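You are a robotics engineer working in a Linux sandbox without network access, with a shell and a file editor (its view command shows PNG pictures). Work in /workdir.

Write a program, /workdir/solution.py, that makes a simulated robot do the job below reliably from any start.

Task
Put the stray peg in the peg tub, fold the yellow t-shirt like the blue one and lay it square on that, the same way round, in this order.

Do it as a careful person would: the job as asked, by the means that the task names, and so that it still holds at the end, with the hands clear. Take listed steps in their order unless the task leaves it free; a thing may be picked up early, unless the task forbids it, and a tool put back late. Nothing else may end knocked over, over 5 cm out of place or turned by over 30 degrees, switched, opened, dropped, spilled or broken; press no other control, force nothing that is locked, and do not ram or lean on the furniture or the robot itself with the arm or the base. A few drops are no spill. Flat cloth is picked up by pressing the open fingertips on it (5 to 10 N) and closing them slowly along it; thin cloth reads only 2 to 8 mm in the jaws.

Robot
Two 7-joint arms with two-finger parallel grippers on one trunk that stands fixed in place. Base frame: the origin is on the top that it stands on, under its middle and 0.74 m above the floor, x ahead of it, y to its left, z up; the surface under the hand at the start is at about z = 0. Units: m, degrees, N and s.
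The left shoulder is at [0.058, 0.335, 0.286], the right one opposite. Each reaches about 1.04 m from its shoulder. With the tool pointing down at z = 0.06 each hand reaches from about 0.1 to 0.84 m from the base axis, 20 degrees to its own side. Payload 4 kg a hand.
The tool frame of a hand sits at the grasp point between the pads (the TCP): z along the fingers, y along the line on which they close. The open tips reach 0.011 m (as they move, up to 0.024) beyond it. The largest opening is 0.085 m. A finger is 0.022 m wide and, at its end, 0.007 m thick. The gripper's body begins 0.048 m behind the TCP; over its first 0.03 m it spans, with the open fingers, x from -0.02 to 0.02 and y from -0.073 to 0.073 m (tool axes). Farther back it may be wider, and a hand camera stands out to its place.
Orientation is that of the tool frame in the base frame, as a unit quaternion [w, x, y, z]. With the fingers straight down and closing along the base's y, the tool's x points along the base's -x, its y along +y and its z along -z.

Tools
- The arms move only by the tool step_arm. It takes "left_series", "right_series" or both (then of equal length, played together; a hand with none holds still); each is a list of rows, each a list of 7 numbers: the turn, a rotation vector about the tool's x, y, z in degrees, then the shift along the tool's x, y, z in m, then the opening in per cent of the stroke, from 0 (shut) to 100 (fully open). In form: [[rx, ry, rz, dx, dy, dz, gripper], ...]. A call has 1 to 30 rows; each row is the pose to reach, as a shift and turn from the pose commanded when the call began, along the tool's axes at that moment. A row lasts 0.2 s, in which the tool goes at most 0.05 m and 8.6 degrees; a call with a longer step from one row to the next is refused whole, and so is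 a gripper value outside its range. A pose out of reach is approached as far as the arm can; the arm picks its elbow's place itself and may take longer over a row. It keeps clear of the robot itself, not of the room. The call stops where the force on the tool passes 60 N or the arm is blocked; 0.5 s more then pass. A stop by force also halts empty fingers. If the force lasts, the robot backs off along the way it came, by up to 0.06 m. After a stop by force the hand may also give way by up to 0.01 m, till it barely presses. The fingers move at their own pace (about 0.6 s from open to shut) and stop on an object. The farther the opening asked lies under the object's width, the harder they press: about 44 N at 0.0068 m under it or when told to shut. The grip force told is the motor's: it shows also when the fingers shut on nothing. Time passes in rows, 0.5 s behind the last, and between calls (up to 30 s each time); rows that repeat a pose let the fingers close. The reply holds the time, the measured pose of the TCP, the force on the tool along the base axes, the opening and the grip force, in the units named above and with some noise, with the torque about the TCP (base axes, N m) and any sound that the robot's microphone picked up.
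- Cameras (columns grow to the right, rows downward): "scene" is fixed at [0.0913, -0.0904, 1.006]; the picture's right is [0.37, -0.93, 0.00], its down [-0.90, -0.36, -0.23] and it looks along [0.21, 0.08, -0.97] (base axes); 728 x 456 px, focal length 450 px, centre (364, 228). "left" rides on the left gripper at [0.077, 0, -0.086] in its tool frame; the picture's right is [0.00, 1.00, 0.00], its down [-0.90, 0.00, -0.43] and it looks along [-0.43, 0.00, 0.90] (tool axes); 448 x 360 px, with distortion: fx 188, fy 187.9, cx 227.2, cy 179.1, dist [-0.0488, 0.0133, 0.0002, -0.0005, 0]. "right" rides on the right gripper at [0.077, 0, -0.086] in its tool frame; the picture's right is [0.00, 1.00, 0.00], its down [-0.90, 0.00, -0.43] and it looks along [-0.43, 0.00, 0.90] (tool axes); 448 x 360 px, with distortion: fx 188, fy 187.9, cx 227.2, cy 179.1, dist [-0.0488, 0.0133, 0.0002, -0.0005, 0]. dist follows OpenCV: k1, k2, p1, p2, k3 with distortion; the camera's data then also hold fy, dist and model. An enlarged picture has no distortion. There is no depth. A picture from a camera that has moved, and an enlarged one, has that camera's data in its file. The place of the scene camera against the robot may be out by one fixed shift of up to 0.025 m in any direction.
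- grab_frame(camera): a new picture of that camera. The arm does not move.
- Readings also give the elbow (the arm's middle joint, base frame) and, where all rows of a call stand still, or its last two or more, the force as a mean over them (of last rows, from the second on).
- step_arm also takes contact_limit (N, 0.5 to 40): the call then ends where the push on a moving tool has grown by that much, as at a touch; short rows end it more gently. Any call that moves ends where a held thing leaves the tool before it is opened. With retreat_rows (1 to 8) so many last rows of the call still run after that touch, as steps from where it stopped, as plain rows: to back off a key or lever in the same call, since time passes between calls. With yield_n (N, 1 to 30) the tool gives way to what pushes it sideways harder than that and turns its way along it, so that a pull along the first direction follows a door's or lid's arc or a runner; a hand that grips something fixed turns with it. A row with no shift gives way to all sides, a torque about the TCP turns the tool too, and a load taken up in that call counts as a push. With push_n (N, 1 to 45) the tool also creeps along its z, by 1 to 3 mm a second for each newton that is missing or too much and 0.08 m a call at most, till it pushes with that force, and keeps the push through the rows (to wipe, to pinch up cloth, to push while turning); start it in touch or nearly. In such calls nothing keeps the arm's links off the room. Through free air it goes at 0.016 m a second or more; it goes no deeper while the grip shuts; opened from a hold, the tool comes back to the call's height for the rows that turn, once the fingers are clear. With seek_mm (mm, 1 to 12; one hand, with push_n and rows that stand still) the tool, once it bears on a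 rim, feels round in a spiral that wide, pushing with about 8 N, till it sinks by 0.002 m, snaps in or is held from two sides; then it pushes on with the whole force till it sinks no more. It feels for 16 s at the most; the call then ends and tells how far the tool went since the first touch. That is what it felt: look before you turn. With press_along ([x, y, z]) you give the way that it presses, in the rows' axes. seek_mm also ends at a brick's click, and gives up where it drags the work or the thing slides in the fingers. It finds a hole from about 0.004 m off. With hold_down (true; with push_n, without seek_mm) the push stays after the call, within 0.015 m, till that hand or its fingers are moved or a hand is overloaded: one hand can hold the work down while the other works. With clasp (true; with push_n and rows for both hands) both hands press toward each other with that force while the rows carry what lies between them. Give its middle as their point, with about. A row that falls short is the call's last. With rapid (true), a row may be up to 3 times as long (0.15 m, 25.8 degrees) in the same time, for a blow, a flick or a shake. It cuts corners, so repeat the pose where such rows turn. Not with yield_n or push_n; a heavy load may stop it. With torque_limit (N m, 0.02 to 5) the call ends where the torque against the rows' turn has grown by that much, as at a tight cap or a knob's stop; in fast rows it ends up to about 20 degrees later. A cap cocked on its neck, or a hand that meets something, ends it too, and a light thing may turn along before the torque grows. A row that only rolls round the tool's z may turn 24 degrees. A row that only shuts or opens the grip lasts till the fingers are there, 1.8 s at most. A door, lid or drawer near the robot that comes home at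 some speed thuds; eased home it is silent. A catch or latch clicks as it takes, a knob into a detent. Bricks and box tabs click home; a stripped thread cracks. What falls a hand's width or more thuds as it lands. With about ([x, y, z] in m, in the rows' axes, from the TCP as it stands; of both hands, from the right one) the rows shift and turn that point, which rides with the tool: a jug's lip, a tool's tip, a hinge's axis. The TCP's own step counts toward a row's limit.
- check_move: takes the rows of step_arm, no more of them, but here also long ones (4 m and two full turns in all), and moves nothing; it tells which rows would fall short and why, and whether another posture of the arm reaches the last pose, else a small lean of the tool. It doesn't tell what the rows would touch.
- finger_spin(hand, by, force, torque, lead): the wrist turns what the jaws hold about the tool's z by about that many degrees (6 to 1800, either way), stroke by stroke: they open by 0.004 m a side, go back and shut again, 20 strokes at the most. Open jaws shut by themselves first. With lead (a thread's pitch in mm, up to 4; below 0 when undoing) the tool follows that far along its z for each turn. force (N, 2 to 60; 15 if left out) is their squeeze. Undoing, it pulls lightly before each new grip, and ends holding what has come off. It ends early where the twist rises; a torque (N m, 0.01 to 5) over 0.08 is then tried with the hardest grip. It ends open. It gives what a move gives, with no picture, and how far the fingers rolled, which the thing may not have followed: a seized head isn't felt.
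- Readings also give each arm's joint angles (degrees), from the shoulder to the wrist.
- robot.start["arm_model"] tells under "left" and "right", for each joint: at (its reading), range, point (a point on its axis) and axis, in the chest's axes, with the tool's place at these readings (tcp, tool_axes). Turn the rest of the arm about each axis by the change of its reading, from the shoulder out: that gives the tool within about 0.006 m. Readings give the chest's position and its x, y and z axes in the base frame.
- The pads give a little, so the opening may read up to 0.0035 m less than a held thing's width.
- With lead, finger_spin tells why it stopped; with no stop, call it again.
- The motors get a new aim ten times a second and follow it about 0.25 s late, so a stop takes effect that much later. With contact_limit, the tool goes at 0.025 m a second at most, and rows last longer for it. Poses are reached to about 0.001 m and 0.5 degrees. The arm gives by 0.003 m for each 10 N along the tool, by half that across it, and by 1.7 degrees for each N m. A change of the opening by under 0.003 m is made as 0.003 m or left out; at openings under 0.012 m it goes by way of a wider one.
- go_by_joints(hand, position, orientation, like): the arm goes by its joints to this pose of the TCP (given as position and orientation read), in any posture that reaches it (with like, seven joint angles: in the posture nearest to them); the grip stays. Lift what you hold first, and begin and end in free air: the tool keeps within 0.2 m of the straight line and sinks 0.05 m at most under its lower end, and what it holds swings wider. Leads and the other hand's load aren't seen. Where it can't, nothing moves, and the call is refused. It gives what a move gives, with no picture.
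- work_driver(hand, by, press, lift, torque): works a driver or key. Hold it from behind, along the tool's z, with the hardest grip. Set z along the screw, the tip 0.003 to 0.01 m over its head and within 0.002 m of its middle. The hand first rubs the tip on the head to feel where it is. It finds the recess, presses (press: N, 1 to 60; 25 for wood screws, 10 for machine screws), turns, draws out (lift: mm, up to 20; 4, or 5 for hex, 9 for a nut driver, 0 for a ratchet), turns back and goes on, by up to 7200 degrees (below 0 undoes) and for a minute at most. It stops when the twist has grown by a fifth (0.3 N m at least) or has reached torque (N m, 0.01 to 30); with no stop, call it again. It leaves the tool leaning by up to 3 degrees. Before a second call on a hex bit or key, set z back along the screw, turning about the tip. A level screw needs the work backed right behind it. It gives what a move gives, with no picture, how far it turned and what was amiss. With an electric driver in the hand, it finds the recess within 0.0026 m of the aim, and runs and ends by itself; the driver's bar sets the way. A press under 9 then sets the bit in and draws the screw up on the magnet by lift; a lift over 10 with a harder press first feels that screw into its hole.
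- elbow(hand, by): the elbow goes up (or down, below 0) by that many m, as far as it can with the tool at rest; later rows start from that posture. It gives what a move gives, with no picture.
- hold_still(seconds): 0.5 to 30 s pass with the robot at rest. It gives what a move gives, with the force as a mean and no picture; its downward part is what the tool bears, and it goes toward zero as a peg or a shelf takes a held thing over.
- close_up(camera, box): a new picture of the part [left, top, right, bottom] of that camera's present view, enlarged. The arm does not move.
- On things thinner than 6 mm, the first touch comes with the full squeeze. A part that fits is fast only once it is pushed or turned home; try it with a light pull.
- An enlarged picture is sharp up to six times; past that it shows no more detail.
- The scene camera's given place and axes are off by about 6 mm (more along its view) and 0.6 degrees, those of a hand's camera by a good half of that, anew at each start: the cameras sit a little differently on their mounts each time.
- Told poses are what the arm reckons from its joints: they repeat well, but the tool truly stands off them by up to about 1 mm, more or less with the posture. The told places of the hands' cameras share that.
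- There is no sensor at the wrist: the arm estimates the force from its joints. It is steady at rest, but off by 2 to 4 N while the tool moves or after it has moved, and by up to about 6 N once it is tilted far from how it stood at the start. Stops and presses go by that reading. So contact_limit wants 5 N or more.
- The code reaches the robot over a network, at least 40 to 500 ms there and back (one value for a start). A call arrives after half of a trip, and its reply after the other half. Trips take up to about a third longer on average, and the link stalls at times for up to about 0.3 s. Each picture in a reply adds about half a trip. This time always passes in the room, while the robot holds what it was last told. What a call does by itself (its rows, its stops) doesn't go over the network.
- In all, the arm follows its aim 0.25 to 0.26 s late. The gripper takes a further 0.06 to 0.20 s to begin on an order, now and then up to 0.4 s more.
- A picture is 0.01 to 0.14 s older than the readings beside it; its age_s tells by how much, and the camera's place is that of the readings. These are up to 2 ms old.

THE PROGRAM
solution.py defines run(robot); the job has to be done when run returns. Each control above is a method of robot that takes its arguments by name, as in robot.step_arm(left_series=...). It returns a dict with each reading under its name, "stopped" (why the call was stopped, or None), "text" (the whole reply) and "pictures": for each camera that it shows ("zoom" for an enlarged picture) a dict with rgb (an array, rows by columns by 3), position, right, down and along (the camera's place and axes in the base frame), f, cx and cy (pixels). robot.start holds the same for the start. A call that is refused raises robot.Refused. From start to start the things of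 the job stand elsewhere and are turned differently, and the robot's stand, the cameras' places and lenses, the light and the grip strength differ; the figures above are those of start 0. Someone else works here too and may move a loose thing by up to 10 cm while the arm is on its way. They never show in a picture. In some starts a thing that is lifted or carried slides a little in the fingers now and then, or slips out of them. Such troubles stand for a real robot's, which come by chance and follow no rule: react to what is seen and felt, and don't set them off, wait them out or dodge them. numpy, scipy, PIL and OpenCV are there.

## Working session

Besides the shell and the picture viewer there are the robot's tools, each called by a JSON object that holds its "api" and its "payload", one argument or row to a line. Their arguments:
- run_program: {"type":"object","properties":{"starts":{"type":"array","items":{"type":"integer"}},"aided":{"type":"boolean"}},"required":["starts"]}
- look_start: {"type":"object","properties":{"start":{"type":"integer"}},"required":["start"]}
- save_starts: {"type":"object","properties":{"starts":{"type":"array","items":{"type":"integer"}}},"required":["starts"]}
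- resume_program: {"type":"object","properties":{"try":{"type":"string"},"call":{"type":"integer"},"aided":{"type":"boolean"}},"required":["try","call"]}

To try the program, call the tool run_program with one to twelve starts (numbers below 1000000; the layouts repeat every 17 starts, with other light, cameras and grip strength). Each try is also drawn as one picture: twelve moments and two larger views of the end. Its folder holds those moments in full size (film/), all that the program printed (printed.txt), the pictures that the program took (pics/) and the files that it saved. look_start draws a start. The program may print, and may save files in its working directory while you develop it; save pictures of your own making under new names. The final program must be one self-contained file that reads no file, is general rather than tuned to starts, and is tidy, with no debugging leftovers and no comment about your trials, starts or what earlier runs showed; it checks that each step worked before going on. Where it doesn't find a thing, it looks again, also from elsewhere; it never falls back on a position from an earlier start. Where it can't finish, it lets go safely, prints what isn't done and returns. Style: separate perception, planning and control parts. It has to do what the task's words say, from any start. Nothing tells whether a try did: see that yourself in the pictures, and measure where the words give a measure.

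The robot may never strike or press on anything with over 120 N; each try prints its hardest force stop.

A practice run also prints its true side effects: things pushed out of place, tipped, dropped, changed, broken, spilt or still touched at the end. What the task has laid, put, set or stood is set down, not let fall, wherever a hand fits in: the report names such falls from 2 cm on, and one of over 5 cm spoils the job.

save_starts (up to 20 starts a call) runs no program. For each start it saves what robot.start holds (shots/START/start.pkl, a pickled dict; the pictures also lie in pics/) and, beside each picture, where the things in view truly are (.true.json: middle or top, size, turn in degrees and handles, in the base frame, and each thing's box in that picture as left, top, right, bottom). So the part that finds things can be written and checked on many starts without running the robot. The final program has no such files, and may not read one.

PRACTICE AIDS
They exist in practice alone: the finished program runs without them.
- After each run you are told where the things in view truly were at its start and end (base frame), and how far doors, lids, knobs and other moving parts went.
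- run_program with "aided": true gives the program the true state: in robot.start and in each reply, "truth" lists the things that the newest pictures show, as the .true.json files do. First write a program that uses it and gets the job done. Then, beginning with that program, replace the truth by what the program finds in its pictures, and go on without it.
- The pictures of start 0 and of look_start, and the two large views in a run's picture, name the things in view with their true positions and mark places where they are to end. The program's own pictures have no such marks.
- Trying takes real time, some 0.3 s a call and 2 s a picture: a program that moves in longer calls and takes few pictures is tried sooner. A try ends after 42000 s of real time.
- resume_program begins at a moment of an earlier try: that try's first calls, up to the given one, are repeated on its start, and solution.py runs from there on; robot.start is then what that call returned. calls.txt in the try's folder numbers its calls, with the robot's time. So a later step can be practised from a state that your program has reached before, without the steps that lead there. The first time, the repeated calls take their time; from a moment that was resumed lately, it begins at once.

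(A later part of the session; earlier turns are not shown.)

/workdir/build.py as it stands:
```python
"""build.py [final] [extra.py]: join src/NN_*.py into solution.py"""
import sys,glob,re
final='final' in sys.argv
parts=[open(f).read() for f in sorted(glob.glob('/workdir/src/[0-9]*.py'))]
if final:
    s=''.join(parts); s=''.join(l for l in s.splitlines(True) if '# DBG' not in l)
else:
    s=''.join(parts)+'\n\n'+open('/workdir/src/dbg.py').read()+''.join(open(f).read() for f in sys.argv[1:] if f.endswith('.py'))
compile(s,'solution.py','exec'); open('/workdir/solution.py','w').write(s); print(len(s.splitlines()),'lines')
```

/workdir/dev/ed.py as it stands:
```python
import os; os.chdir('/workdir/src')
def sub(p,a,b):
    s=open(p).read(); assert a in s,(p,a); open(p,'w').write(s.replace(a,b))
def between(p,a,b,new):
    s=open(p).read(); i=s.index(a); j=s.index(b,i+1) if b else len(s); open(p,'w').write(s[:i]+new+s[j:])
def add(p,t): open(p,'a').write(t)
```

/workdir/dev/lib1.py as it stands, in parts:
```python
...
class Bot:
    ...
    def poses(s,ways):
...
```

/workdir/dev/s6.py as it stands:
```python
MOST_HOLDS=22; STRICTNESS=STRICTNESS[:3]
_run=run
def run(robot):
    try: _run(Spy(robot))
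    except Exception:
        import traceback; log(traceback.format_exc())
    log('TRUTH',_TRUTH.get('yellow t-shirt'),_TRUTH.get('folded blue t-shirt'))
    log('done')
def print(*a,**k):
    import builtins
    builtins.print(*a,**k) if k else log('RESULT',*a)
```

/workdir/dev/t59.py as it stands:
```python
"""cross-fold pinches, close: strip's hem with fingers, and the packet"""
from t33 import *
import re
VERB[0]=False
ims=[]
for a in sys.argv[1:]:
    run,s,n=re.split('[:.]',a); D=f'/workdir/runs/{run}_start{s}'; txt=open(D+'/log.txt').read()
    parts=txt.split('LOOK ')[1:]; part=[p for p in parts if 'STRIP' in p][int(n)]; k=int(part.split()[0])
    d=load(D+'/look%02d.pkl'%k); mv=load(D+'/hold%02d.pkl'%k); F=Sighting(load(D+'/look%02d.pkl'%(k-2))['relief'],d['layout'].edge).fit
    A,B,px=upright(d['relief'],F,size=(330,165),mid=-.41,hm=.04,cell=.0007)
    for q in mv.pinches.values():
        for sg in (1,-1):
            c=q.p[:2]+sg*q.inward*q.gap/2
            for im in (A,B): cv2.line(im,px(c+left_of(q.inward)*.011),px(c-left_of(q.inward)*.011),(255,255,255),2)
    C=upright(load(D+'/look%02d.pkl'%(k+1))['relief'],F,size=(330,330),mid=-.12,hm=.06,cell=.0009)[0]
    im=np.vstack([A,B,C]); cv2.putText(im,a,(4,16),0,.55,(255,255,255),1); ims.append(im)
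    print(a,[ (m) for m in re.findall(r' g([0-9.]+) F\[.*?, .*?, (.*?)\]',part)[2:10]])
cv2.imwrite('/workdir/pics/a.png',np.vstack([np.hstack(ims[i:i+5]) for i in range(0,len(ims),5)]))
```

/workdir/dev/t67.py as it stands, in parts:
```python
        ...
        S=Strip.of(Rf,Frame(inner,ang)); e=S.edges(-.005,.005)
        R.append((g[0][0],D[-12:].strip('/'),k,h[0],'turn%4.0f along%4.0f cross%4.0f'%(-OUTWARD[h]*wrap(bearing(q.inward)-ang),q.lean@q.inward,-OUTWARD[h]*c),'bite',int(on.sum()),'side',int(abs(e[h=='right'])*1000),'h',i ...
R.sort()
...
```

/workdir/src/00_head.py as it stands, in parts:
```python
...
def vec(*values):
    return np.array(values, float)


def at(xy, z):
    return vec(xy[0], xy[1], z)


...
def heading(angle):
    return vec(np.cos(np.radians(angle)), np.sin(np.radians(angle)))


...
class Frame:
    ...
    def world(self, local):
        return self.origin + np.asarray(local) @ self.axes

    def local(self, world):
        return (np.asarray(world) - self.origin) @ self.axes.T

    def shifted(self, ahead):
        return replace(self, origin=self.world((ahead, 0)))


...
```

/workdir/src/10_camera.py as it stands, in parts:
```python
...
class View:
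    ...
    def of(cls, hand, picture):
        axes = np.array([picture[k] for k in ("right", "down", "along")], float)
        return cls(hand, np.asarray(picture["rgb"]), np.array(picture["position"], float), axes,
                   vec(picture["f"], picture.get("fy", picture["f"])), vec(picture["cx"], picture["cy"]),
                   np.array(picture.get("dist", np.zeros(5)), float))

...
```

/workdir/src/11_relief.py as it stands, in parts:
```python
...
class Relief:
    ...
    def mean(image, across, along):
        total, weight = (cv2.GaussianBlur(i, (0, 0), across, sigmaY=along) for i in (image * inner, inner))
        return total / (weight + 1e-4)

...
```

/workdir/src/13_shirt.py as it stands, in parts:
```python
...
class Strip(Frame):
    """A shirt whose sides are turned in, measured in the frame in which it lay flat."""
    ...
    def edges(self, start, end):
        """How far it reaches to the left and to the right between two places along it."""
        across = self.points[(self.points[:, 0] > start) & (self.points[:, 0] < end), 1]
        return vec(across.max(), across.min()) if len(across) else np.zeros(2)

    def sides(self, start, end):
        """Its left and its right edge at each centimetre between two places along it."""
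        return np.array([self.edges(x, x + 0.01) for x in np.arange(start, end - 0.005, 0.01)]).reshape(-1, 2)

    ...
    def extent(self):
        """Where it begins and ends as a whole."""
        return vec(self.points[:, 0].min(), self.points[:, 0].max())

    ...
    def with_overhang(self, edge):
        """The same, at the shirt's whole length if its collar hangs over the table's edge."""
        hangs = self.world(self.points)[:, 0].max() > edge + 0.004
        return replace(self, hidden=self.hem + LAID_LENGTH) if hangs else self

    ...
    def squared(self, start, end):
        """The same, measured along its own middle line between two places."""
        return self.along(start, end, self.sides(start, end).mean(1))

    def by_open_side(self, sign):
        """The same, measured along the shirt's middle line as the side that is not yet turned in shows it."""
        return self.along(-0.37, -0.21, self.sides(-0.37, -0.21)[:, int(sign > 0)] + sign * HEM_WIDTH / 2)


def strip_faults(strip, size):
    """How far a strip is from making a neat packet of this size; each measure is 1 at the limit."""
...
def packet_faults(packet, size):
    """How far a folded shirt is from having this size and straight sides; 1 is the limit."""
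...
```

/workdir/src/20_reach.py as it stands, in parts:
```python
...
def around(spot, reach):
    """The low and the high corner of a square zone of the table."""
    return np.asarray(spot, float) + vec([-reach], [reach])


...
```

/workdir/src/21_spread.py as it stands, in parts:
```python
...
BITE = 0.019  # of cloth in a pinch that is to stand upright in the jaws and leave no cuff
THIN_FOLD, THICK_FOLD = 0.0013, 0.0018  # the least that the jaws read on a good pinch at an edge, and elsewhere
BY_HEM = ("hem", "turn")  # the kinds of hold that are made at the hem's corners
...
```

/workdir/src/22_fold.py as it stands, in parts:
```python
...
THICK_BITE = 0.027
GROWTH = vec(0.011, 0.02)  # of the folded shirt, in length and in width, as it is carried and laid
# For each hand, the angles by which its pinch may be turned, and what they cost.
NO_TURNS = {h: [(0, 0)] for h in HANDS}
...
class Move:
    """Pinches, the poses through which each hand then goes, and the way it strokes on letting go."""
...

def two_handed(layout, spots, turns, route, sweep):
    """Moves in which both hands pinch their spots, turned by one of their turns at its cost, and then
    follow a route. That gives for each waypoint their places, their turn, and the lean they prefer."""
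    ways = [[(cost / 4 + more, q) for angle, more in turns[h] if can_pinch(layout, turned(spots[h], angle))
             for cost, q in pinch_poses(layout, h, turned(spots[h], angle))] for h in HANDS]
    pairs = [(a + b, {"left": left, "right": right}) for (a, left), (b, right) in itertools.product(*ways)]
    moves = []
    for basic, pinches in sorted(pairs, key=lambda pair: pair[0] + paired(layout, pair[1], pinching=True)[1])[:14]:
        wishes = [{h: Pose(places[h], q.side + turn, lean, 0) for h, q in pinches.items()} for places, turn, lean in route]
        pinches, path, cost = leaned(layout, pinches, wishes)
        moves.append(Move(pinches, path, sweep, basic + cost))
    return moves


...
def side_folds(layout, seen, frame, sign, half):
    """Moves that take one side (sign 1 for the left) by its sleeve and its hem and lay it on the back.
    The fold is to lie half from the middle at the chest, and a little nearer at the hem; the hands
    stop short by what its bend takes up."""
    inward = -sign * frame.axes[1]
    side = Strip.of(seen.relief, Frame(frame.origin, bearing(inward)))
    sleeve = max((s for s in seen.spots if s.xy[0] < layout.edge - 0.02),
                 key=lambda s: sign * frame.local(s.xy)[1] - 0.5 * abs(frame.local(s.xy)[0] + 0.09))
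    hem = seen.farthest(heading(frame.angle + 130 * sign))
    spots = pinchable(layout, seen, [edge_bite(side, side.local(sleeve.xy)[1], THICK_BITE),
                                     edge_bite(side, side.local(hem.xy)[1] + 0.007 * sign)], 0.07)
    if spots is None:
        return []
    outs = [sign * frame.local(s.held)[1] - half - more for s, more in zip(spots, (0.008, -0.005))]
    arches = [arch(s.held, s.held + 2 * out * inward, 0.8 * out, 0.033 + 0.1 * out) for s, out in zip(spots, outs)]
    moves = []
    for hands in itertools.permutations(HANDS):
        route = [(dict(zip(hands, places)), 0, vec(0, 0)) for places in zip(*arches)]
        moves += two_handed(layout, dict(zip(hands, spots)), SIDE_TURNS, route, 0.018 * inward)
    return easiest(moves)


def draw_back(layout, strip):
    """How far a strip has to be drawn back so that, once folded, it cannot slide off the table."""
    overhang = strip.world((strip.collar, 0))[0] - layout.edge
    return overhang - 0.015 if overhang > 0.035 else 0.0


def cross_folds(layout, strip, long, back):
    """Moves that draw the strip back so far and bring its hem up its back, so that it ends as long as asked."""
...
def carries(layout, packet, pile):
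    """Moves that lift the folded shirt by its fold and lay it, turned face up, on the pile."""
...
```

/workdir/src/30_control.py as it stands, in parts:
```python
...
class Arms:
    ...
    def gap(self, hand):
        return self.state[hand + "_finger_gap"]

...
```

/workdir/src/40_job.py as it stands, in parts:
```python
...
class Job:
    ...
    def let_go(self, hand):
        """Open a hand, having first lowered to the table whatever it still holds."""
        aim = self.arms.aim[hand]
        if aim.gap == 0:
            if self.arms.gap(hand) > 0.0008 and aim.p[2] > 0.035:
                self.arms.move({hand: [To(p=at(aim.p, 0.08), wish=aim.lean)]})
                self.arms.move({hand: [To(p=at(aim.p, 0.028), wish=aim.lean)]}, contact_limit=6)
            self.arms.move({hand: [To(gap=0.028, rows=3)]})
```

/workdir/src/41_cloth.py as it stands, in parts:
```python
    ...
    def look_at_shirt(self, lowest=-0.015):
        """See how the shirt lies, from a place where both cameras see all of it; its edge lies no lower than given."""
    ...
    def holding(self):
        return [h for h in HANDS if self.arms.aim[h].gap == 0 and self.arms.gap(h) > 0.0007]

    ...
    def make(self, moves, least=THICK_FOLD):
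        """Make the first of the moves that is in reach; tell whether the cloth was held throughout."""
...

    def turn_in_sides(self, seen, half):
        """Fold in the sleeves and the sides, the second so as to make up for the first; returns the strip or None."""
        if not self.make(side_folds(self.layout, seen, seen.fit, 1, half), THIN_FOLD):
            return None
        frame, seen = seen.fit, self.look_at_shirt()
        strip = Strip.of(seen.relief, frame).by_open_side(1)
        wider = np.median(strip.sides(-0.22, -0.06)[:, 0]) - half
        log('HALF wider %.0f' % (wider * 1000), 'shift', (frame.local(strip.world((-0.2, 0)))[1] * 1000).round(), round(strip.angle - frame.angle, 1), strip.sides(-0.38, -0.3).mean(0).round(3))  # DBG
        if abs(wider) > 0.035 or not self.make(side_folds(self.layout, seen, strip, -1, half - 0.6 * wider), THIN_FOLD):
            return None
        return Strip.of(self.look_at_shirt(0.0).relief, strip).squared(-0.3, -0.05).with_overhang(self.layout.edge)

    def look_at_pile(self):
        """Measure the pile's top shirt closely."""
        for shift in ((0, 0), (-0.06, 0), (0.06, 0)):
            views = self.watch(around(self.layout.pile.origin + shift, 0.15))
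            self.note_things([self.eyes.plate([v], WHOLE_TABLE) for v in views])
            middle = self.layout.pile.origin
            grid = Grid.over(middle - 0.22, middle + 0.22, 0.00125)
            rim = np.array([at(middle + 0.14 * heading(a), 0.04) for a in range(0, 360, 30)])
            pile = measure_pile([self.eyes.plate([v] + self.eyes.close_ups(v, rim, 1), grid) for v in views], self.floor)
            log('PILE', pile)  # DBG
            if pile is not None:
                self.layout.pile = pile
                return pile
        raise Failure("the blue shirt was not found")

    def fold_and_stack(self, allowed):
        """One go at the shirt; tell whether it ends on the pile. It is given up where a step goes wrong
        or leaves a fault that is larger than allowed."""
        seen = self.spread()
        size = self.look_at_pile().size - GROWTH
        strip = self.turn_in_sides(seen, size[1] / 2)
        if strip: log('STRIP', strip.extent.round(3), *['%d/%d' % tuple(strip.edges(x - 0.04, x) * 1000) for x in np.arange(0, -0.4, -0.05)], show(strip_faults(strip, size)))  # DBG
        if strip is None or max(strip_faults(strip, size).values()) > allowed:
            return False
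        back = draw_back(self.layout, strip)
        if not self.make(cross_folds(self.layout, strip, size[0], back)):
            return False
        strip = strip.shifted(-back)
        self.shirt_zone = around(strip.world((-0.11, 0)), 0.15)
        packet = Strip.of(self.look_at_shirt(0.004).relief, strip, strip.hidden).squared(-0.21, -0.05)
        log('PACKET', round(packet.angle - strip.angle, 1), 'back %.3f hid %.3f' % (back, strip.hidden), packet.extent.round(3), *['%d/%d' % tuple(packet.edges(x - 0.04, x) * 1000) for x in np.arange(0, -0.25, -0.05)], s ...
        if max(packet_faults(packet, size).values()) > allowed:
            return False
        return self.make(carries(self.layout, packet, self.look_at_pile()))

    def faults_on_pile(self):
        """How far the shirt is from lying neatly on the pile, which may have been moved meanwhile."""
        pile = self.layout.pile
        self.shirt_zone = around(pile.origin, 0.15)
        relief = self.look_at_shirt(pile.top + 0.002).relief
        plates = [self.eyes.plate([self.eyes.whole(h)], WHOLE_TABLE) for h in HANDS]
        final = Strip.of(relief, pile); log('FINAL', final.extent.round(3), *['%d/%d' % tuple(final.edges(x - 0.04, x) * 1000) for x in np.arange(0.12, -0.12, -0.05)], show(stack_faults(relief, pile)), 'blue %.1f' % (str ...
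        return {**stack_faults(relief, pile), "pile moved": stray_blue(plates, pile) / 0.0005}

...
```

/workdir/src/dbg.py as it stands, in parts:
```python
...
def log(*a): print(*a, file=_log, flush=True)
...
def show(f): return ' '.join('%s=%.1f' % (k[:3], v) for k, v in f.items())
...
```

```bash
cd /workdir/dev && sed -i "s/e\[h=='right'\]/e[int(h=='right')]/" t67.py; python3 t67.py 044 045 046; python3 t59.py 046:120.0 046:164.2 046:148.0 046:147.0 046:130.1
```

```text
0.0 045_start114 6 l turn  30 along  -9 cross  17 bite 16 side 9 h 14 [(0.0, 11), (6.7, 10), (0.0, 2)]
0.0 045_start95 15 l turn  30 along -13 cross  14 bite 15 side 9 h 13 [(0.0, 10), (0.0, 10)]
0.0 045_start98 7 r turn  30 along  -6 cross  25 bite 22 side 11 h 17 [(0.0, 11), (2.0, 13), (2.0, 2)]
0.0 046_start148 6 l turn  50 along  -1 cross  19 bite 19 side 14 h 14 [(0.0, 13), (3.6, 11), (3.6, 1)]
0.3 044_start88 7 r turn   0 along -13 cross  22 bite 29 side 7 h 15 [(0.3, 5), (1.9, 9), (1.9, -1)]
0.4 046_start164 26 r turn  25 along  -1 cross  27 bite 15 side 6 h 12 [(0.4, 12), (1.2, 10), (0.8, 1)]
0.8 046_start120 7 r turn  25 along  -2 cross  30 bite 16 side 8 h 9 [(0.8, 6), (0.8, 5), (0.8, -2)]
1.7 045_start114 17 l turn  30 along  -8 cross  17 bite 19 side 9 h 16 [(1.7, 14), (2.0, 12), (2.0, 1)]
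1.9 045_start95 22 r turn   0 along -11 cross  18 bite 29 side 8 h 14 [(1.9, 10), (1.9, 2)]
2.0 045_start92 9 r turn  30 along  -5 cross  35 bite 18 side 11 h 12 [(2.0, 5), (2.0, 1)]
2.0 046_start130 6 r turn  25 along   1 cross  32 bite 18 side 7 h 18 [(2.0, 6), (2.0, -1)]
2.0 046_start143 7 r turn  25 along   1 cross  25 bite 19 side 6 h 17 [(2.0, 10), (2.0, -2)]
2.1 045_start104 7 r turn   0 along -11 cross   8 bite 27 side 10 h 14 [(2.1, 7), (2.1, -1)]
2.1 046_start126 8 r turn  25 along   2 cross  25 bite 17 side 8 h 16 [(2.1, 8), (2.1, 1)]
2.2 045_start113 7 r turn  30 along   0 cross  27 bite 20 side 10 h 15 [(2.2, 9), (2.2, 1)]
2.4 044_start94 11 r turn   0 along  -4 cross  30 bite 28 side 6 h 15 [(2.4, 9), (2.4, 0)]
2.4 046_start164 15 l turn  25 along  -7 cross -30 bite 22 side 27 h 7 [(2.4, 11), (2.4, 0)]
2.5 046_start147 13 r turn  25 along  -0 cross  27 bite 15 side 7 h 14 [(2.5, 8), (2.5, 3)]
2.7 046_start127 14 r turn  25 along  -0 cross  27 bite 20 side 7 h 16 [(2.7, 9), (2.7, 1)]
2.7 046_start130 19 l turn  25 along  -4 cross -24 bite 25 side 26 h 13 [(2.7, 12), (2.7, 2)]
2.7 046_start130 19 r turn  25 along  -0 cross  27 bite 21 side 7 h 12 [(2.7, 7), (2.7, 0)]
2.8 046_start164 8 l turn  25 along  -7 cross -30 bite 28 side 28 h 8 [(2.8, 13), (2.8, 3)]
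2.8 046_start164 8 r turn  25 along  -0 cross  27 bite 21 side 8 h 15 [(2.8, 8), (2.8, 0)]
2.9 044_start82 8 r turn   0 along   1 cross  25 bite 28 side 8 h 17 [(2.9, 8), (2.9, 0)]
2.9 045_start89 6 r turn   0 along  -2 cross  27 bite 29 side 8 h 11 [(2.9, 12), (2.9, -1)]
2.9 045_start89 16 r turn   0 along  -2 cross  27 bite 27 side 5 h 17 [(2.9, 7), (2.9, -1)]
2.9 046_start147 26 l turn  25 along  -6 cross -30 bite 25 side 27 h 10 [(2.9, 11), (3.2, 0)]
3.2 046_start147 13 l turn  25 along  -1 cross -32 bite 21 side 26 h 10 [(3.2, 11), (2.9, 4)]
3.2 046_start164 15 r turn  25 along  -1 cross  27 bite 20 side 8 h 14 [(3.2, 9), (3.2, 2)]
3.5 044_start85 7 r turn   0 along  -2 cross  27 bite 28 side 8 h 16 [(3.5, 12), (3.5, 1)]
4.0 045_start89 25 r turn   0 along  -1 cross  27 bite 28 side 8 h 11 [(4.0, 8), (2.4, -1)]
4.0 046_start130 6 l turn  -0 along  -6 cross -24 bite 24 side 27 h 15 [(4.0, 16), (3.5, 0)]
4.7 046_start147 26 r turn  25 along  -0 cross  27 bite 19 side 8 h 9 [(4.7, 9), (4.4, -1)]
4.8 044_start86 7 r turn   0 along  -1 cross  31 bite 28 side 8 h 19 [(4.8, 7), (3.6, 2)]
5.3 045_start91 16 r turn   0 along   3 cross  30 bite 28 side 9 h 12 [(5.3, 5), (4.8, 2)]
046:120.0 [('2.8', '8.9'), ('0.8', '5.8'), ('0.8', '5.3'), ('2.8', '0.2'), ('0.8', '-1.6'), ('20.8', '0.4'), ('20.8', '-1.7'), ('20.8', '0.4')]
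046:164.2 [('3.6', '16.5'), ('0.4', '12.3'), ('1.2', '10.3'), ('3.2', '1.3'), ('0.8', '0.8'), ('21.2', '0.4'), ('20.8', '0.1'), ('21.2', '-0.4')]
046:148.0 [('0.0', '13.3'), ('5.3', '8.3'), ('3.6', '11.2'), ('3.6', '1.4'), ('5.0', '-0.1'), ('20.8', '0.6'), ('20.8', '-2.8'), ('20.8', '0.1')]
046:147.0 [('3.2', '10.9'), ('2.5', '7.8'), ('2.9', '3.7'), ('2.5', '3.1'), ('20.7', '-1.1'), ('21.3', '-1.7'), ('20.7', '-3.1'), ('21.3', '-0.2')]
046:130.1 [('2.7', '11.9'), ('2.7', '7.4'), ('2.7', '1.5'), ('2.7', '-0.5'), ('20.8', '0.9'), ('20.8', '-0.4'), ('20.8', '1.0'), ('20.8', '-1.7')]
```

View /workdir/pics/a.png

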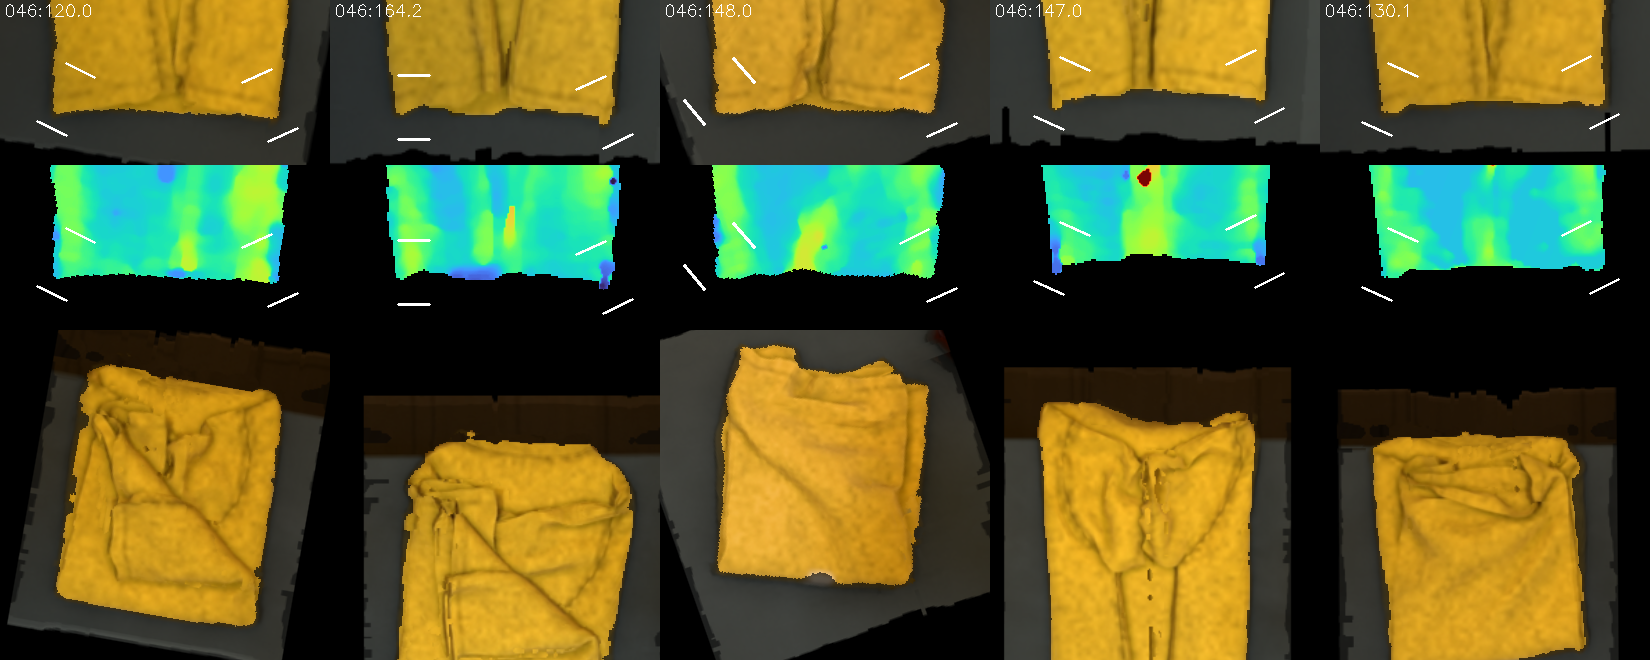

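```bash
cd /workdir/runs && grep -h HELD 0[34]*/log.txt | grep -E '\[(0\.[1-9]|1\.[0-3]),|, (0\.[1-9]|1\.[0-3])\]' | cut -c1-150 | head -30; grep -h HELD 0[34]*/log.txt | wc -l; grep -ho ' g[01]\.[0-9] ' 04*/log.txt | sort | uniq -c | tr '\n' ' '
```

```text
HELD span 0.521 [0.8, 3.6] {'left': [65, 62, 70, 52, 63], 'right': [29, 45, 45, 3, 27]}
HELD span 0.504 [0.4, 3.6] {'left': [64, 74, 82, 55, 67], 'right': [30, 46, 46, 8, 27]}
HELD span 0.420 [0.9, 4.0] {'left': [55, 61, 60, 42, 54], 'right': [30, 44, 46, 3, 27]}
HELD span 0.280 [2.4, 0.3] {'left': [30, 4, 38, 49, 47], 'right': [46, 29, 49, 48, 54]}
HELD span 0.461 [3.3, 0.3] {'left': [46, 31, 9, 44, 28], 'right': [66, 58, 52, 69, 58]}
HELD span 0.276 [0.4, 2.3] {'left': [28, 43, 40, 52, 48], 'right': [1, 31, 41, 37, 41]}
HELD span 0.329 [1.3, 2.0] {'left': [4, 33, 47, 38, 49], 'right': [31, 3, 36, 50, 46]}
HELD span 0.359 [4.0, 1.2] {'left': [45, 37, 9, 36, 13], 'right': [29, 44, 39, 10, 28]}
374
     77  g0.0        3  g0.3        6  g0.4        1  g0.5       10  g0.8        4  g0.9        4  g1.2        4  g1.3       64  g1.5       50  g1.6       28  g1.7        1  g1.8       90  g1.9  
```

```bash
cd /workdir/dev && cat > /tmp/p.py <<'E'
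from ed import *
sub('41_cloth.py','self.arms.gap(h) > 0.0007]','self.arms.gap(h) > EMPTY]')
sub('40_job.py','self.arms.gap(hand) > 0.0008 and','self.arms.gap(hand) > EMPTY and')
sub('21_spread.py','''THIN_FOLD, THICK_FOLD =''','''EMPTY = 0.001  # the most that shut jaws read with nothing in them
THIN_FOLD, THICK_FOLD =''')
sub('22_fold.py','''        moves.append(Move(pinches, path, sweep, basic + cost))
''','''        moves.append(Move(on_corners(pinches, pinches), [on_corners(q, pinches) for q in path], sweep, basic + cost))
''')
sub('22_fold.py','''def two_handed(''','''def on_corners(poses, pinches):
    """The poses, shifted so that fingers which lean sideways as they pinch have their low corners on the spot."""
    shifts = {h: 0.009 * np.clip(q.lean @ heading(q.side) / 15, -1, 1) for h, q in pinches.items()}
    return {h: replace(q, p=q.p + at(shifts[h] * heading(q.side), 0)) for h, q in poses.items()}


def two_handed(''')
between('41_cloth.py','''    def turn_in_sides(''','''    def look_at_pile''','''    def turn_in_sides(self, seen, half):
        """Fold in the sleeves and the sides, the second so as to make up for the first; returns the
        frame in which the shirt then lies, or None."""
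        if not self.make(side_folds(self.layout, seen, seen.fit, 1, half), THIN_FOLD):
            return None
        frame, seen = seen.fit, self.look_at_shirt()
        strip = Strip.of(seen.relief, frame).by_open_side(1)
        wider = np.median(strip.sides(-0.22, -0.06)[:, 0]) - half
        log('HALF wider %.0f' % (wider * 1000), 'shift', (frame.local(strip.world((-0.2, 0)))[1] * 1000).round(), round(strip.angle - frame.angle, 1), strip.sides(-0.38, -0.3).mean(0).round(3))  # DBG
        if abs(wider) < 0.035 and self.make(side_folds(self.layout, seen, strip, -1, half - 0.6 * wider), THIN_FOLD):
            return strip
        return None

    def fold_across(self, frame, size, allowed):
        """Fold a neat strip in two; returns the strip as it lay when its hem was lifted, or None."""
        for _ in range(2):
            strip = Strip.of(self.look_at_shirt(0.0).relief, frame).squared(-0.3, -0.05).with_overhang(self.layout.edge)
            log('STRIP', strip.extent.round(3), *['%d/%d' % tuple(strip.edges(x - 0.04, x) * 1000) for x in np.arange(0, -0.4, -0.05)], show(strip_faults(strip, size)))  # DBG
            if max(strip_faults(strip, size).values()) > allowed:
                break
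            back = draw_back(self.layout, strip)
            if self.make(cross_folds(self.layout, strip, size[0], back)):
                return strip.shifted(-back)
        return None

    def carry_to_pile(self, strip, size, allowed):
        """Lay the folded strip on the pile if it is neat; tell whether that is done."""
        self.shirt_zone = around(strip.world((-0.11, 0)), 0.15)
        for _ in range(2):
            packet = Strip.of(self.look_at_shirt(0.004).relief, strip, strip.hidden).squared(-0.21, -0.05)
            log('PACKET', round(packet.angle - strip.angle, 1), 'hid %.3f' % strip.hidden, packet.extent.round(3), *['%d/%d' % tuple(packet.edges(x - 0.04, x) * 1000) for x in np.arange(0, -0.25, -0.05)], show(packet_faults(packet, size)))  # DBG
            if max(packet_faults(packet, size).values()) > allowed:
                break
            if self.make(carries(self.layout, packet, self.look_at_pile())):
                return True
        return False

''')
between('41_cloth.py','''        strip = self.turn_in_sides(seen, size[1] / 2)''','''    def faults_on_pile''','''        frame = self.turn_in_sides(seen, (size[1] - SWELLING) / 2)
        strip = frame and self.fold_across(frame, size - (0, SWELLING), allowed)
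        return strip is not None and self.carry_to_pile(strip, size, allowed)

''')
sub('22_fold.py','''GROWTH = vec(0.011, 0.02)  # of the folded shirt, in length and in width, as it is carried and laid
''','''SWELLING = 0.009  # of a strip's width, as it is folded in two
GROWTH = vec(0.014, 0.014)  # of the folded shirt, in length and in width, as it is carried and laid
''')
E
PYTHONPATH=.:$PYTHONPATH python3 /tmp/p.py; grep -n "GROWTH" ../src/*.py | cut -c1-140; grep -hE 'HALF|STRIP' ../runs/046*/log.txt | cut -c1-140
```

```text
../src/22_fold.py:9:GROWTH = vec(0.014, 0.014)  # of the folded shirt, in length and in width, as it is carried and laid
../src/22_fold.py:119:    long = packet.collar - fold + GROWTH[0] / 2
../src/41_cloth.py:274:        size = self.look_at_pile().size - GROWTH
HALF wider 9 shift -5.0 -0.8 [ 0.086 -0.152]
STRIP [-0.433  0.003] 87/-90 90/-91 91/-91 90/-89 89/-90 89/-89 86/-87 80/-86 wid=0.4 sid=0.1 hem=0.2
HALF wider 4 shift -5.0 -1.5 [ 0.089 -0.152]
STRIP [-0.438  0.006] 87/-90 88/-88 88/-88 88/-88 88/-88 87/-87 86/-85 84/-84 wid=0.2 sid=0.0 hem=0.1
HALF wider -9 shift -2.0 -0.2 [ 0.077 -0.152]
STRIP [-0.431  0.008] 83/-86 89/-95 89/-89 88/-87 86/-86 85/-85 85/-84 85/-82 wid=0.2 sid=0.6 hem=0.1
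HALF wider 13 shift 0.0 -1.0 [ 0.085 -0.153]
STRIP [-0.426 -0.028] 94/-95 95/-96 95/-94 93/-92 92/-92 89/-90 84/-85 79/-82 wid=0.6 sid=0.2 hem=0.3
HALF wider 6 shift -3.0 -0.5 [ 0.077 -0.152]
STRIP [-0.423 -0.028] 90/-85 93/-95 91/-91 92/-90 92/-88 87/-88 82/-85 74/-84 wid=0.4 sid=0.4 hem=0.3
HALF wider 7 shift 4.0 0.4 [ 0.084 -0.153]
STRIP [-0.422 -0.041] 0/0 93/-90 86/-86 86/-86 85/-84 83/-84 81/-83 80/-79 wid=0.1 sid=0.5 hem=0.2
HALF wider 9 shift -0.0 0.8 [ 0.086 -0.153]
STRIP [-0.429 -0.044] 0/0 90/-88 89/-90 88/-87 86/-86 85/-86 85/-85 81/-82 wid=0.3 sid=0.2 hem=0.2
HALF wider 6 shift -5.0 -1.2 [ 0.085 -0.152]
STRIP [-0.439  0.008] 88/-97 92/-95 92/-88 90/-90 88/-89 87/-87 85/-86 82/-85 wid=0.3 sid=0.4 hem=0.2
HALF wider -34 shift 11.0 0.5 [ 0.053 -0.152]
STRIP [-0.426  0.006] 78/-79 80/-83 81/-83 82/-80 81/-81 80/-81 78/-79 92/-76 wid=0.2 sid=0.5 hem=0.1
HALF wider 2 shift 2.0 1.6 [ 0.09  -0.153]
STRIP [-0.426  0.01 ] 86/-99 92/-98 90/-95 91/-85 91/-88 89/-88 86/-88 81/-89 wid=0.4 sid=0.7 hem=0.1
HALF wider 12 shift -1.0 0.2 [ 0.082 -0.153]
STRIP [-0.427 -0.038] 71/-76 97/-95 92/-89 90/-90 87/-88 85/-86 85/-85 78/-80 wid=0.4 sid=0.4 hem=0.3
HALF wider 12 shift -3.0 1.1 [ 0.087 -0.153]
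STRIP [-0.434 -0.035] 82/41 88/-87 87/-86 86/-85 85/-86 83/-86 83/-83 77/-82 wid=0.1 sid=0.2 hem=0.2
HALF wider 6 shift -2.0 -0.9 [ 0.082 -0.152]
STRIP [-0.431  0.005] 82/-90 91/-89 88/-88 87/-87 85/-87 85/-86 83/-83 79/-82 wid=0.2 sid=0.3 hem=0.2
HALF wider 6 shift -5.0 -2.6 [ 0.079 -0.152]
STRIP [-0.428 -0.032] 96/-89 102/-95 89/-93 92/-90 90/-90 87/-89 84/-87 82/-82 wid=0.5 sid=0.8 hem=0.3
HALF wider 7 shift -7.0 -2.1 [ 0.082 -0.152]
STRIP [-0.432 -0.034] 95/-80 93/-91 88/-89 90/-87 89/-88 86/-87 83/-86 80/-83 wid=0.2 sid=0.3 hem=0.2
HALF wider 8 shift -2.0 0.2 [ 0.082 -0.152]
STRIP [-0.439 -0.047] 0/0 100/-101 95/-98 95/-94 93/-93 91/-90 85/-87 80/-83 wid=0.8 sid=0.5 hem=0.3
```

```bash
cd /workdir/dev && cat > /tmp/p.py <<'E'
from ed import *
sub('22_fold.py','zip(spots, (0.008, -0.005))','zip(spots, (0.004, -0.003))')
E
PYTHONPATH=.:$PYTHONPATH python3 /tmp/p.py; cat t15.py; cd ..; python3 build.py dev/s6.py; python3 -m pyflakes solution.py 2>&1 | head
```

```text
from mock import *
import time
d=load('/workdir/runs/026_start29/look09.pkl'); S=Sighting(d['relief'],d['layout'].edge); R=Mock(); job=Job(R); job.layout=d['layout']
def cut(f):
    m=S.relief.mask&f(*np.moveaxis(S.fit.local(S.relief.grid.cells),-1,0)); return Sighting(replace(S.relief,mask=m),S.edge)
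pre=[Sighting(load('/workdir/runs/026_start29/look%02d.pkl'%k)['relief'],S.edge) for k in range(1,9)]
looks=iter(pre+[S,cut(lambda a,c:c<.092),cut(lambda a,c:abs(c)<.094),cut(lambda a,c:(abs(c)<.094)&(a>-.22)),S])
job.look_at_shirt=lambda *a:next(looks); job.look_at_pile=lambda:Box(vec(.442,.259),18.4,vec(.2264,.1867),.0436)
t=time.time(); S.lies_flat=lambda:True; job.spread_=job.spread; job.spread=lambda:(job.shake_out(job.first_in_reach(spreading_holds(job.layout,pre[0],job.laid))),job.shake_out(job.first_in_reach(spreading_holds(job.layout,S,Laid()))),[next(looks) for _ in range(9)])[-1][-1]
print(job.fold_and_stack(5),R.t,time.time()-t)
2302 lines
python3.13: No module named pyflakes
```

```bash
cd /workdir/dev && python3 t15.py 2>&1 | grep -v '^  \[' | cut -c1-170 | tail -12
```

```text
PLAN move {'left': ([0.496, 0.102], -20, [0.0, -0.0]), 'right': ([0.18, 0.192], -20, [-18.0, 6.0])} [] 0 0.41
  in turn [0.026, 0.03, -0.075]
HALF wider 21 shift -9.0 -1.6 [ 0.097 -0.151]
PLAN move {'left': ([0.09, -0.113], -22, [-1.0, 0.0]), 'right': ([0.342, -0.269], -22, [-12.0, 6.0])} [] 0 0.32
  in turn [-0.074, -0.085, 0.03]
STRIP [-0.427  0.005] 94/-93 94/-93 94/-93 94/-93 93/-94 93/-94 93/-95 92/-95 wid=1.0 sid=0.1 hem=0.0
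PLAN move {'left': ([0.153, 0.115], -136, [-36.0, -36.0]), 'right': ([0.099, -0.027], 44, [-12.0, -12.0])} [] 0 3.11
  in turn [0.005, 0.03, -0.073]
PACKET 0.3 hid -inf [-0.22   0.005] 94/-93 93/-93 94/-93 93/-94 93/-94 len=0.5 wid=0.6 sid=0.0 squ=0.0
PLAN move {'left': ([0.337, 0.039], 69, [-6.0, -18.0]), 'right': ([0.284, -0.103], 69, [0.0, -6.0])} [] 0 1.4
  in turn [-0.022, 0.018, -0.03]
True 75.70000000000002 29.702566385269165
```

{"api": "run_program", "payload": {
  "starts": [121,131,147,164,227,220,236,277,234,259,228,269],
  "aided": true
}}

```text
start 121: the program ran to its end; ended at 531 s after 255 calls; force stops 0; side effects: none; picture: runs/051_start121/film.png
truly, at the start (base frame, m): stray peg middle [0.154, -0.113, 0.005], turned -50.0 degrees; peg tub top [0.451, -0.191, 0.004], turned 109.0 degrees; yellow t-shirt middle [0.387, 0.171, 0.022], its own corners (two of the hem, then the upper outer ends) [[0.439, 0.171, 0.005], [0.419, 0.165, 0.002], [0.356, 0.232, 0.001], [0.461, 0.083, 0.001]], the middle of its top edge [0.334, 0.132, 0.002], 22% lying open; peg tub middle [0.451, -0.191, 0.02], turned 109.0 degrees; folded blue t-shirt middle [0.283, 0.395, 0.031], turned 105.0 degrees; folded green t-shirt middle [0.281, 0.397, 0.01], turned 102.0 degrees
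truly, at the end (base frame, m): stray peg middle [0.45, -0.188, 0.009], turned -71.0 degrees; peg tub top [0.451, -0.191, 0.004], turned 109.0 degrees; yellow t-shirt middle [0.298, 0.402, 0.055], its own corners (two of the hem, then the upper outer ends) [[0.224, 0.339, 0.046], [0.223, 0.395, 0.047], [0.259, 0.346, 0.064], [0.24, 0.404, 0.066]], the middle of its top edge [0.185, 0.379, 0.045], 29% lying open

start 131: the program ran to its end; ended at 282 s after 165 calls; force stops 0; side effects: none; picture: runs/051_start131/film.png
truly, at the start (base frame, m): stray peg middle [0.337, -0.089, 0.005], turned 159.0 degrees; peg tub top [0.538, -0.273, 0.004], turned 118.0 degrees; yellow t-shirt middle [0.424, 0.049, 0.022], its own corners (two of the hem, then the upper outer ends) [[0.476, 0.047, 0.005], [0.456, 0.041, 0.002], [0.395, 0.111, 0.001], [0.496, -0.042, 0.001]], the middle of its top edge [0.37, 0.012, 0.002], 23% lying open; peg tub middle [0.538, -0.273, 0.02], turned 118.0 degrees; folded blue t-shirt middle [0.44, 0.26, 0.031], turned 108.0 degrees; folded green t-shirt middle [0.438, 0.264, 0.01], turned 105.0 degrees
truly, at the end (base frame, m): stray peg middle [0.539, -0.273, 0.009], turned 118.0 degrees; peg tub top [0.538, -0.273, 0.004], turned 118.0 degrees; yellow t-shirt middle [0.449, 0.26, 0.057], its own corners (two of the hem, then the upper outer ends) [[0.39, 0.231, 0.057], [0.355, 0.29, 0.047], [0.433, 0.276, 0.046], [0.401, 0.242, 0.051]], the middle of its top edge [0.331, 0.249, 0.043], 27% lying open

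start 147: the program ran to its end; ended at 284 s after 159 calls; force stops 0; side effects: none; picture: runs/051_start147/film.png
truly, at the start (base frame, m): stray peg middle [0.104, -0.005, 0.005], turned -100.0 degrees; peg tub top [0.346, -0.098, 0.004], turned -102.0 degrees; yellow t-shirt middle [0.315, 0.165, 0.022], its own corners (two of the hem, then the upper outer ends) [[0.367, 0.159, 0.005], [0.347, 0.155, 0.002], [0.292, 0.229, 0.001], [0.381, 0.069, 0.001]], the middle of its top edge [0.259, 0.132, 0.002], 23% lying open; peg tub middle [0.346, -0.098, 0.02], turned -102.0 degrees; folded blue t-shirt middle [0.324, 0.46, 0.031], turned 118.0 degrees; folded green t-shirt middle [0.322, 0.471, 0.01], turned 116.0 degrees
truly, at the end (base frame, m): stray peg middle [0.354, -0.096, 0.009], turned -104.0 degrees; peg tub top [0.354, -0.1, 0.004], turned -102.0 degrees; yellow t-shirt middle [0.352, 0.472, 0.055], its own corners (two of the hem, then the upper outer ends) [[0.282, 0.398, 0.061], [0.25, 0.431, 0.046], [0.332, 0.442, 0.072], [0.291, 0.469, 0.056]], the middle of its top edge [0.253, 0.43, 0.05], 27% lying open

start 164: the program ran to its end; ended at 266 s after 158 calls; force stops 0; side effects: none; picture: runs/051_start164/film.png
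truly, at the start (base frame, m): stray peg middle [0.104, -0.005, 0.005], turned -100.0 degrees; peg tub top [0.346, -0.098, 0.004], turned -102.0 degrees; yellow t-shirt middle [0.315, 0.165, 0.022], its own corners (two of the hem, then the upper outer ends) [[0.367, 0.159, 0.005], [0.347, 0.155, 0.002], [0.292, 0.229, 0.001], [0.381, 0.069, 0.001]], the middle of its top edge [0.259, 0.132, 0.002], 23% lying open; peg tub middle [0.346, -0.098, 0.02], turned -102.0 degrees; folded blue t-shirt middle [0.324, 0.46, 0.031], turned 118.0 degrees; folded green t-shirt middle [0.322, 0.471, 0.01], turned 116.0 degrees
truly, at the end (base frame, m): stray peg middle [0.353, -0.094, 0.009], turned -103.0 degrees; peg tub top [0.356, -0.102, 0.004], turned -100.0 degrees; yellow t-shirt middle [0.34, 0.468, 0.057], its own corners (two of the hem, then the upper outer ends) [[0.3, 0.431, 0.046], [0.261, 0.5, 0.057], [0.284, 0.44, 0.066], [0.298, 0.433, 0.047]], the middle of its top edge [0.228, 0.411, 0.043], 29% lying open

start 227: the program ran to its end; ended at 288 s after 165 calls; force stops 0; side effects: none; picture: runs/051_start227/film.png
truly, at the start (base frame, m): stray peg middle [0.223, -0.012, 0.005], turned 88.0 degrees; peg tub top [0.451, -0.142, 0.004], turned 42.0 degrees; yellow t-shirt middle [0.434, 0.157, 0.022], its own corners (two of the hem, then the upper outer ends) [[0.48, 0.182, 0.005], [0.465, 0.167, 0.002], [0.379, 0.197, 0.001], [0.541, 0.114, 0.001]], the middle of its top edge [0.405, 0.098, 0.002], 23% lying open; peg tub middle [0.451, -0.142, 0.02], turned 42.0 degrees; folded blue t-shirt middle [0.37, 0.526, 0.031], turned 102.0 degrees
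truly, at the end (base frame, m): stray peg middle [0.45, -0.143, 0.009], turned 43.0 degrees; peg tub top [0.451, -0.142, 0.004], turned 42.0 degrees; yellow t-shirt middle [0.389, 0.531, 0.058], its own corners (two of the hem, then the upper outer ends) [[0.337, 0.493, 0.05], [0.306, 0.535, 0.05], [0.342, 0.494, 0.076], [0.341, 0.528, 0.069]], the middle of its top edge [0.27, 0.509, 0.043], 28% lying open

start 220: the program ran to its end; ended at 547 s after 258 calls; force stops 0; side effects: none; picture: runs/051_start220/film.png
truly, at the start (base frame, m): stray peg middle [0.293, -0.005, 0.005], turned -109.0 degrees; peg tub top [0.39, -0.185, 0.004], turned 95.0 degrees; yellow t-shirt middle [0.357, 0.214, 0.022], its own corners (two of the hem, then the upper outer ends) [[0.408, 0.228, 0.005], [0.39, 0.216, 0.002], [0.313, 0.265, 0.001], [0.452, 0.148, 0.001]], the middle of its top edge [0.316, 0.163, 0.002], 23% lying open; peg tub middle [0.39, -0.185, 0.02], turned 95.0 degrees; folded blue t-shirt middle [0.394, 0.489, 0.031], turned 110.0 degrees; folded green t-shirt middle [0.392, 0.495, 0.01], turned 108.0 degrees
truly, at the end (base frame, m): stray peg middle [0.391, -0.181, 0.009], turned -85.0 degrees; peg tub top [0.39, -0.185, 0.004], turned 95.0 degrees; yellow t-shirt middle [0.406, 0.497, 0.059], its own corners (two of the hem, then the upper outer ends) [[0.344, 0.433, 0.052], [0.319, 0.535, 0.044], [0.364, 0.459, 0.067], [0.346, 0.497, 0.05]], the middle of its top edge [0.3, 0.441, 0.043], 29% lying open

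start 236: the program ran to its end; ended at 508 s after 276 calls; force stops 0; side effects: none; picture: runs/051_start236/film.png
truly, at the start (base frame, m): stray peg middle [0.281, -0.307, 0.005], turned 38.0 degrees; peg tub top [0.485, -0.406, 0.004], turned 90.0 degrees; yellow t-shirt middle [0.375, -0.073, 0.022], its own corners (two of the hem, then the upper outer ends) [[0.428, -0.072, 0.005], [0.408, -0.078, 0.002], [0.345, -0.012, 0.001], [0.451, -0.16, 0.001]], the middle of its top edge [0.323, -0.112, 0.002], 23% lying open; peg tub middle [0.485, -0.406, 0.02], turned 90.0 degrees; folded blue t-shirt middle [0.378, 0.251, 0.031], turned 123.0 degrees; folded green t-shirt middle [0.376, 0.262, 0.01], turned 121.0 degrees
truly, at the end (base frame, m): stray peg middle [0.486, -0.408, 0.009], turned 90.0 degrees; peg tub top [0.485, -0.406, 0.004], turned 90.0 degrees; yellow t-shirt middle [0.392, 0.259, 0.055], its own corners (two of the hem, then the upper outer ends) [[0.341, 0.188, 0.048], [0.308, 0.25, 0.056], [0.393, 0.2, 0.061], [0.349, 0.242, 0.065]], the middle of its top edge [0.298, 0.194, 0.043], 28% lying open

start 277: the program ran to its end; ended at 521 s after 259 calls; force stops 0; side effects: none; picture: runs/051_start277/film.png
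truly, at the start (base frame, m): stray peg middle [0.254, -0.136, 0.005], turned -48.0 degrees; peg tub top [0.477, -0.192, 0.004], turned 79.0 degrees; yellow t-shirt middle [0.481, 0.109, 0.022], its own corners (two of the hem, then the upper outer ends) [[0.532, 0.1, 0.005], [0.512, 0.097, 0.002], [0.462, 0.174, 0.001], [0.54, 0.009, 0.001]], the middle of its top edge [0.422, 0.08, 0.002], 23% lying open; peg tub middle [0.477, -0.192, 0.02], turned 79.0 degrees
truly, at the end (base frame, m): stray peg middle [0.478, -0.191, 0.009], turned -101.0 degrees; peg tub top [0.477, -0.192, 0.004], turned 79.0 degrees; yellow t-shirt middle [0.448, 0.501, 0.057], its own corners (two of the hem, then the upper outer ends) [[0.355, 0.494, 0.051], [0.391, 0.567, 0.048], [0.398, 0.496, 0.073], [0.418, 0.551, 0.052]], the middle of its top edge [0.339, 0.539, 0.043], 27% lying open

start 234: the program ran to its end; ended at 271 s after 163 calls; force stops 0; side effects: none; picture: runs/051_start234/film.png
truly, at the start (base frame, m): stray peg middle [0.368, -0.135, 0.005], turned 58.0 degrees; peg tub top [0.406, -0.301, 0.004], turned 75.0 degrees; yellow t-shirt middle [0.422, 0.146, 0.022], its own corners (two of the hem, then the upper outer ends) [[0.47, 0.167, 0.005], [0.455, 0.153, 0.002], [0.371, 0.191, 0.001], [0.526, 0.095, 0.001]], the middle of its top edge [0.389, 0.09, 0.002], 23% lying open; peg tub middle [0.406, -0.301, 0.02], turned 75.0 degrees; folded blue t-shirt middle [0.316, 0.39, 0.031], turned 76.0 degrees; folded green t-shirt middle [0.32, 0.4, 0.01], turned 74.0 degrees
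truly, at the end (base frame, m): stray peg middle [0.405, -0.304, 0.009], turned 76.0 degrees; peg tub top [0.406, -0.301, 0.004], turned 75.0 degrees; yellow t-shirt middle [0.333, 0.387, 0.058], its own corners (two of the hem, then the upper outer ends) [[0.236, 0.38, 0.045], [0.282, 0.443, 0.045], [0.275, 0.389, 0.065], [0.296, 0.438, 0.051]], the middle of its top edge [0.215, 0.413, 0.043], 28% lying open

start 259: the program ran to its end; ended at 264 s after 150 calls; force stops 0; side effects: none; picture: runs/051_start259/film.png
truly, at the start (base frame, m): stray peg middle [0.272, -0.082, 0.005], turned 164.0 degrees; peg tub top [0.491, -0.126, 0.004], turned 93.0 degrees; yellow t-shirt middle [0.312, 0.137, 0.022], its own corners (two of the hem, then the upper outer ends) [[0.364, 0.137, 0.005], [0.344, 0.131, 0.002], [0.283, 0.199, 0.001], [0.385, 0.048, 0.001]], the middle of its top edge [0.258, 0.1, 0.002], 23% lying open; peg tub middle [0.491, -0.126, 0.02], turned 93.0 degrees; folded blue t-shirt middle [0.266, 0.519, 0.031], turned 69.0 degrees; folded green t-shirt middle [0.271, 0.522, 0.01], turned 66.0 degrees
truly, at the end (base frame, m): stray peg middle [0.491, -0.13, 0.009], turned 93.0 degrees; peg tub top [0.491, -0.126, 0.004], turned 93.0 degrees; yellow t-shirt middle [0.272, 0.525, 0.056], its own corners (two of the hem, then the upper outer ends) [[0.185, 0.509, 0.047], [0.21, 0.625, 0.046], [0.239, 0.51, 0.057], [0.241, 0.569, 0.057]], the middle of its top edge [0.17, 0.58, 0.043], 29% lying open

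start 228: the program ran to its end; ended at 1049 s after 516 calls; force stops 0; side effects: none; picture: runs/051_start228/film.png
truly, at the start (base frame, m): stray peg middle [0.114, -0.088, 0.005], turned -159.0 degrees; peg tub top [0.327, -0.102, 0.004], turned 55.0 degrees; yellow t-shirt middle [0.331, 0.202, 0.022], its own corners (two of the hem, then the upper outer ends) [[0.382, 0.216, 0.005], [0.364, 0.204, 0.002], [0.286, 0.253, 0.001], [0.427, 0.137, 0.001]], the middle of its top edge [0.291, 0.151, 0.002], 23% lying open; peg tub middle [0.327, -0.102, 0.02], turned 55.0 degrees; folded blue t-shirt middle [0.313, 0.511, 0.031], turned 87.0 degrees
truly, at the end (base frame, m): stray peg middle [0.327, -0.095, 0.009], turned -122.0 degrees; peg tub top [0.327, -0.102, 0.004], turned 54.0 degrees; yellow t-shirt middle [0.319, 0.22, 0.015], its own corners (two of the hem, then the upper outer ends) [[0.262, 0.141, 0.023], [0.123, 0.153, 0.004], [0.357, 0.182, 0.001], [0.423, 0.174, 0.001]], the middle of its top edge [0.496, 0.242, -0.003], 35% lying open

start 269: the program ran to its end; ended at 903 s after 502 calls; force stops 0; side effects: none; picture: runs/051_start269/film.png
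truly, at the start (base frame, m): stray peg middle [0.267, 0.063, 0.005], turned 72.0 degrees; peg tub top [0.454, -0.102, 0.004], turned 77.0 degrees; yellow t-shirt middle [0.401, 0.154, 0.022], its own corners (two of the hem, then the upper outer ends) [[0.446, 0.181, 0.005], [0.433, 0.165, 0.002], [0.344, 0.19, 0.001], [0.511, 0.117, 0.001]], the middle of its top edge [0.376, 0.094, 0.002], 23% lying open; peg tub middle [0.454, -0.102, 0.02], turned 77.0 degrees; folded blue t-shirt middle [0.305, 0.532, 0.031], turned 61.0 degrees; folded green t-shirt middle [0.312, 0.534, 0.01], turned 59.0 degrees
truly, at the end (base frame, m): stray peg middle [0.453, -0.107, 0.009], turned 80.0 degrees; peg tub top [0.452, -0.107, 0.004], turned 80.0 degrees; yellow t-shirt middle [0.318, 0.528, 0.057], its own corners (two of the hem, then the upper outer ends) [[0.223, 0.534, 0.047], [0.254, 0.61, 0.048], [0.321, 0.615, 0.055], [0.278, 0.57, 0.058]], the middle of its top edge [0.235, 0.606, 0.043], 27% lying open
```

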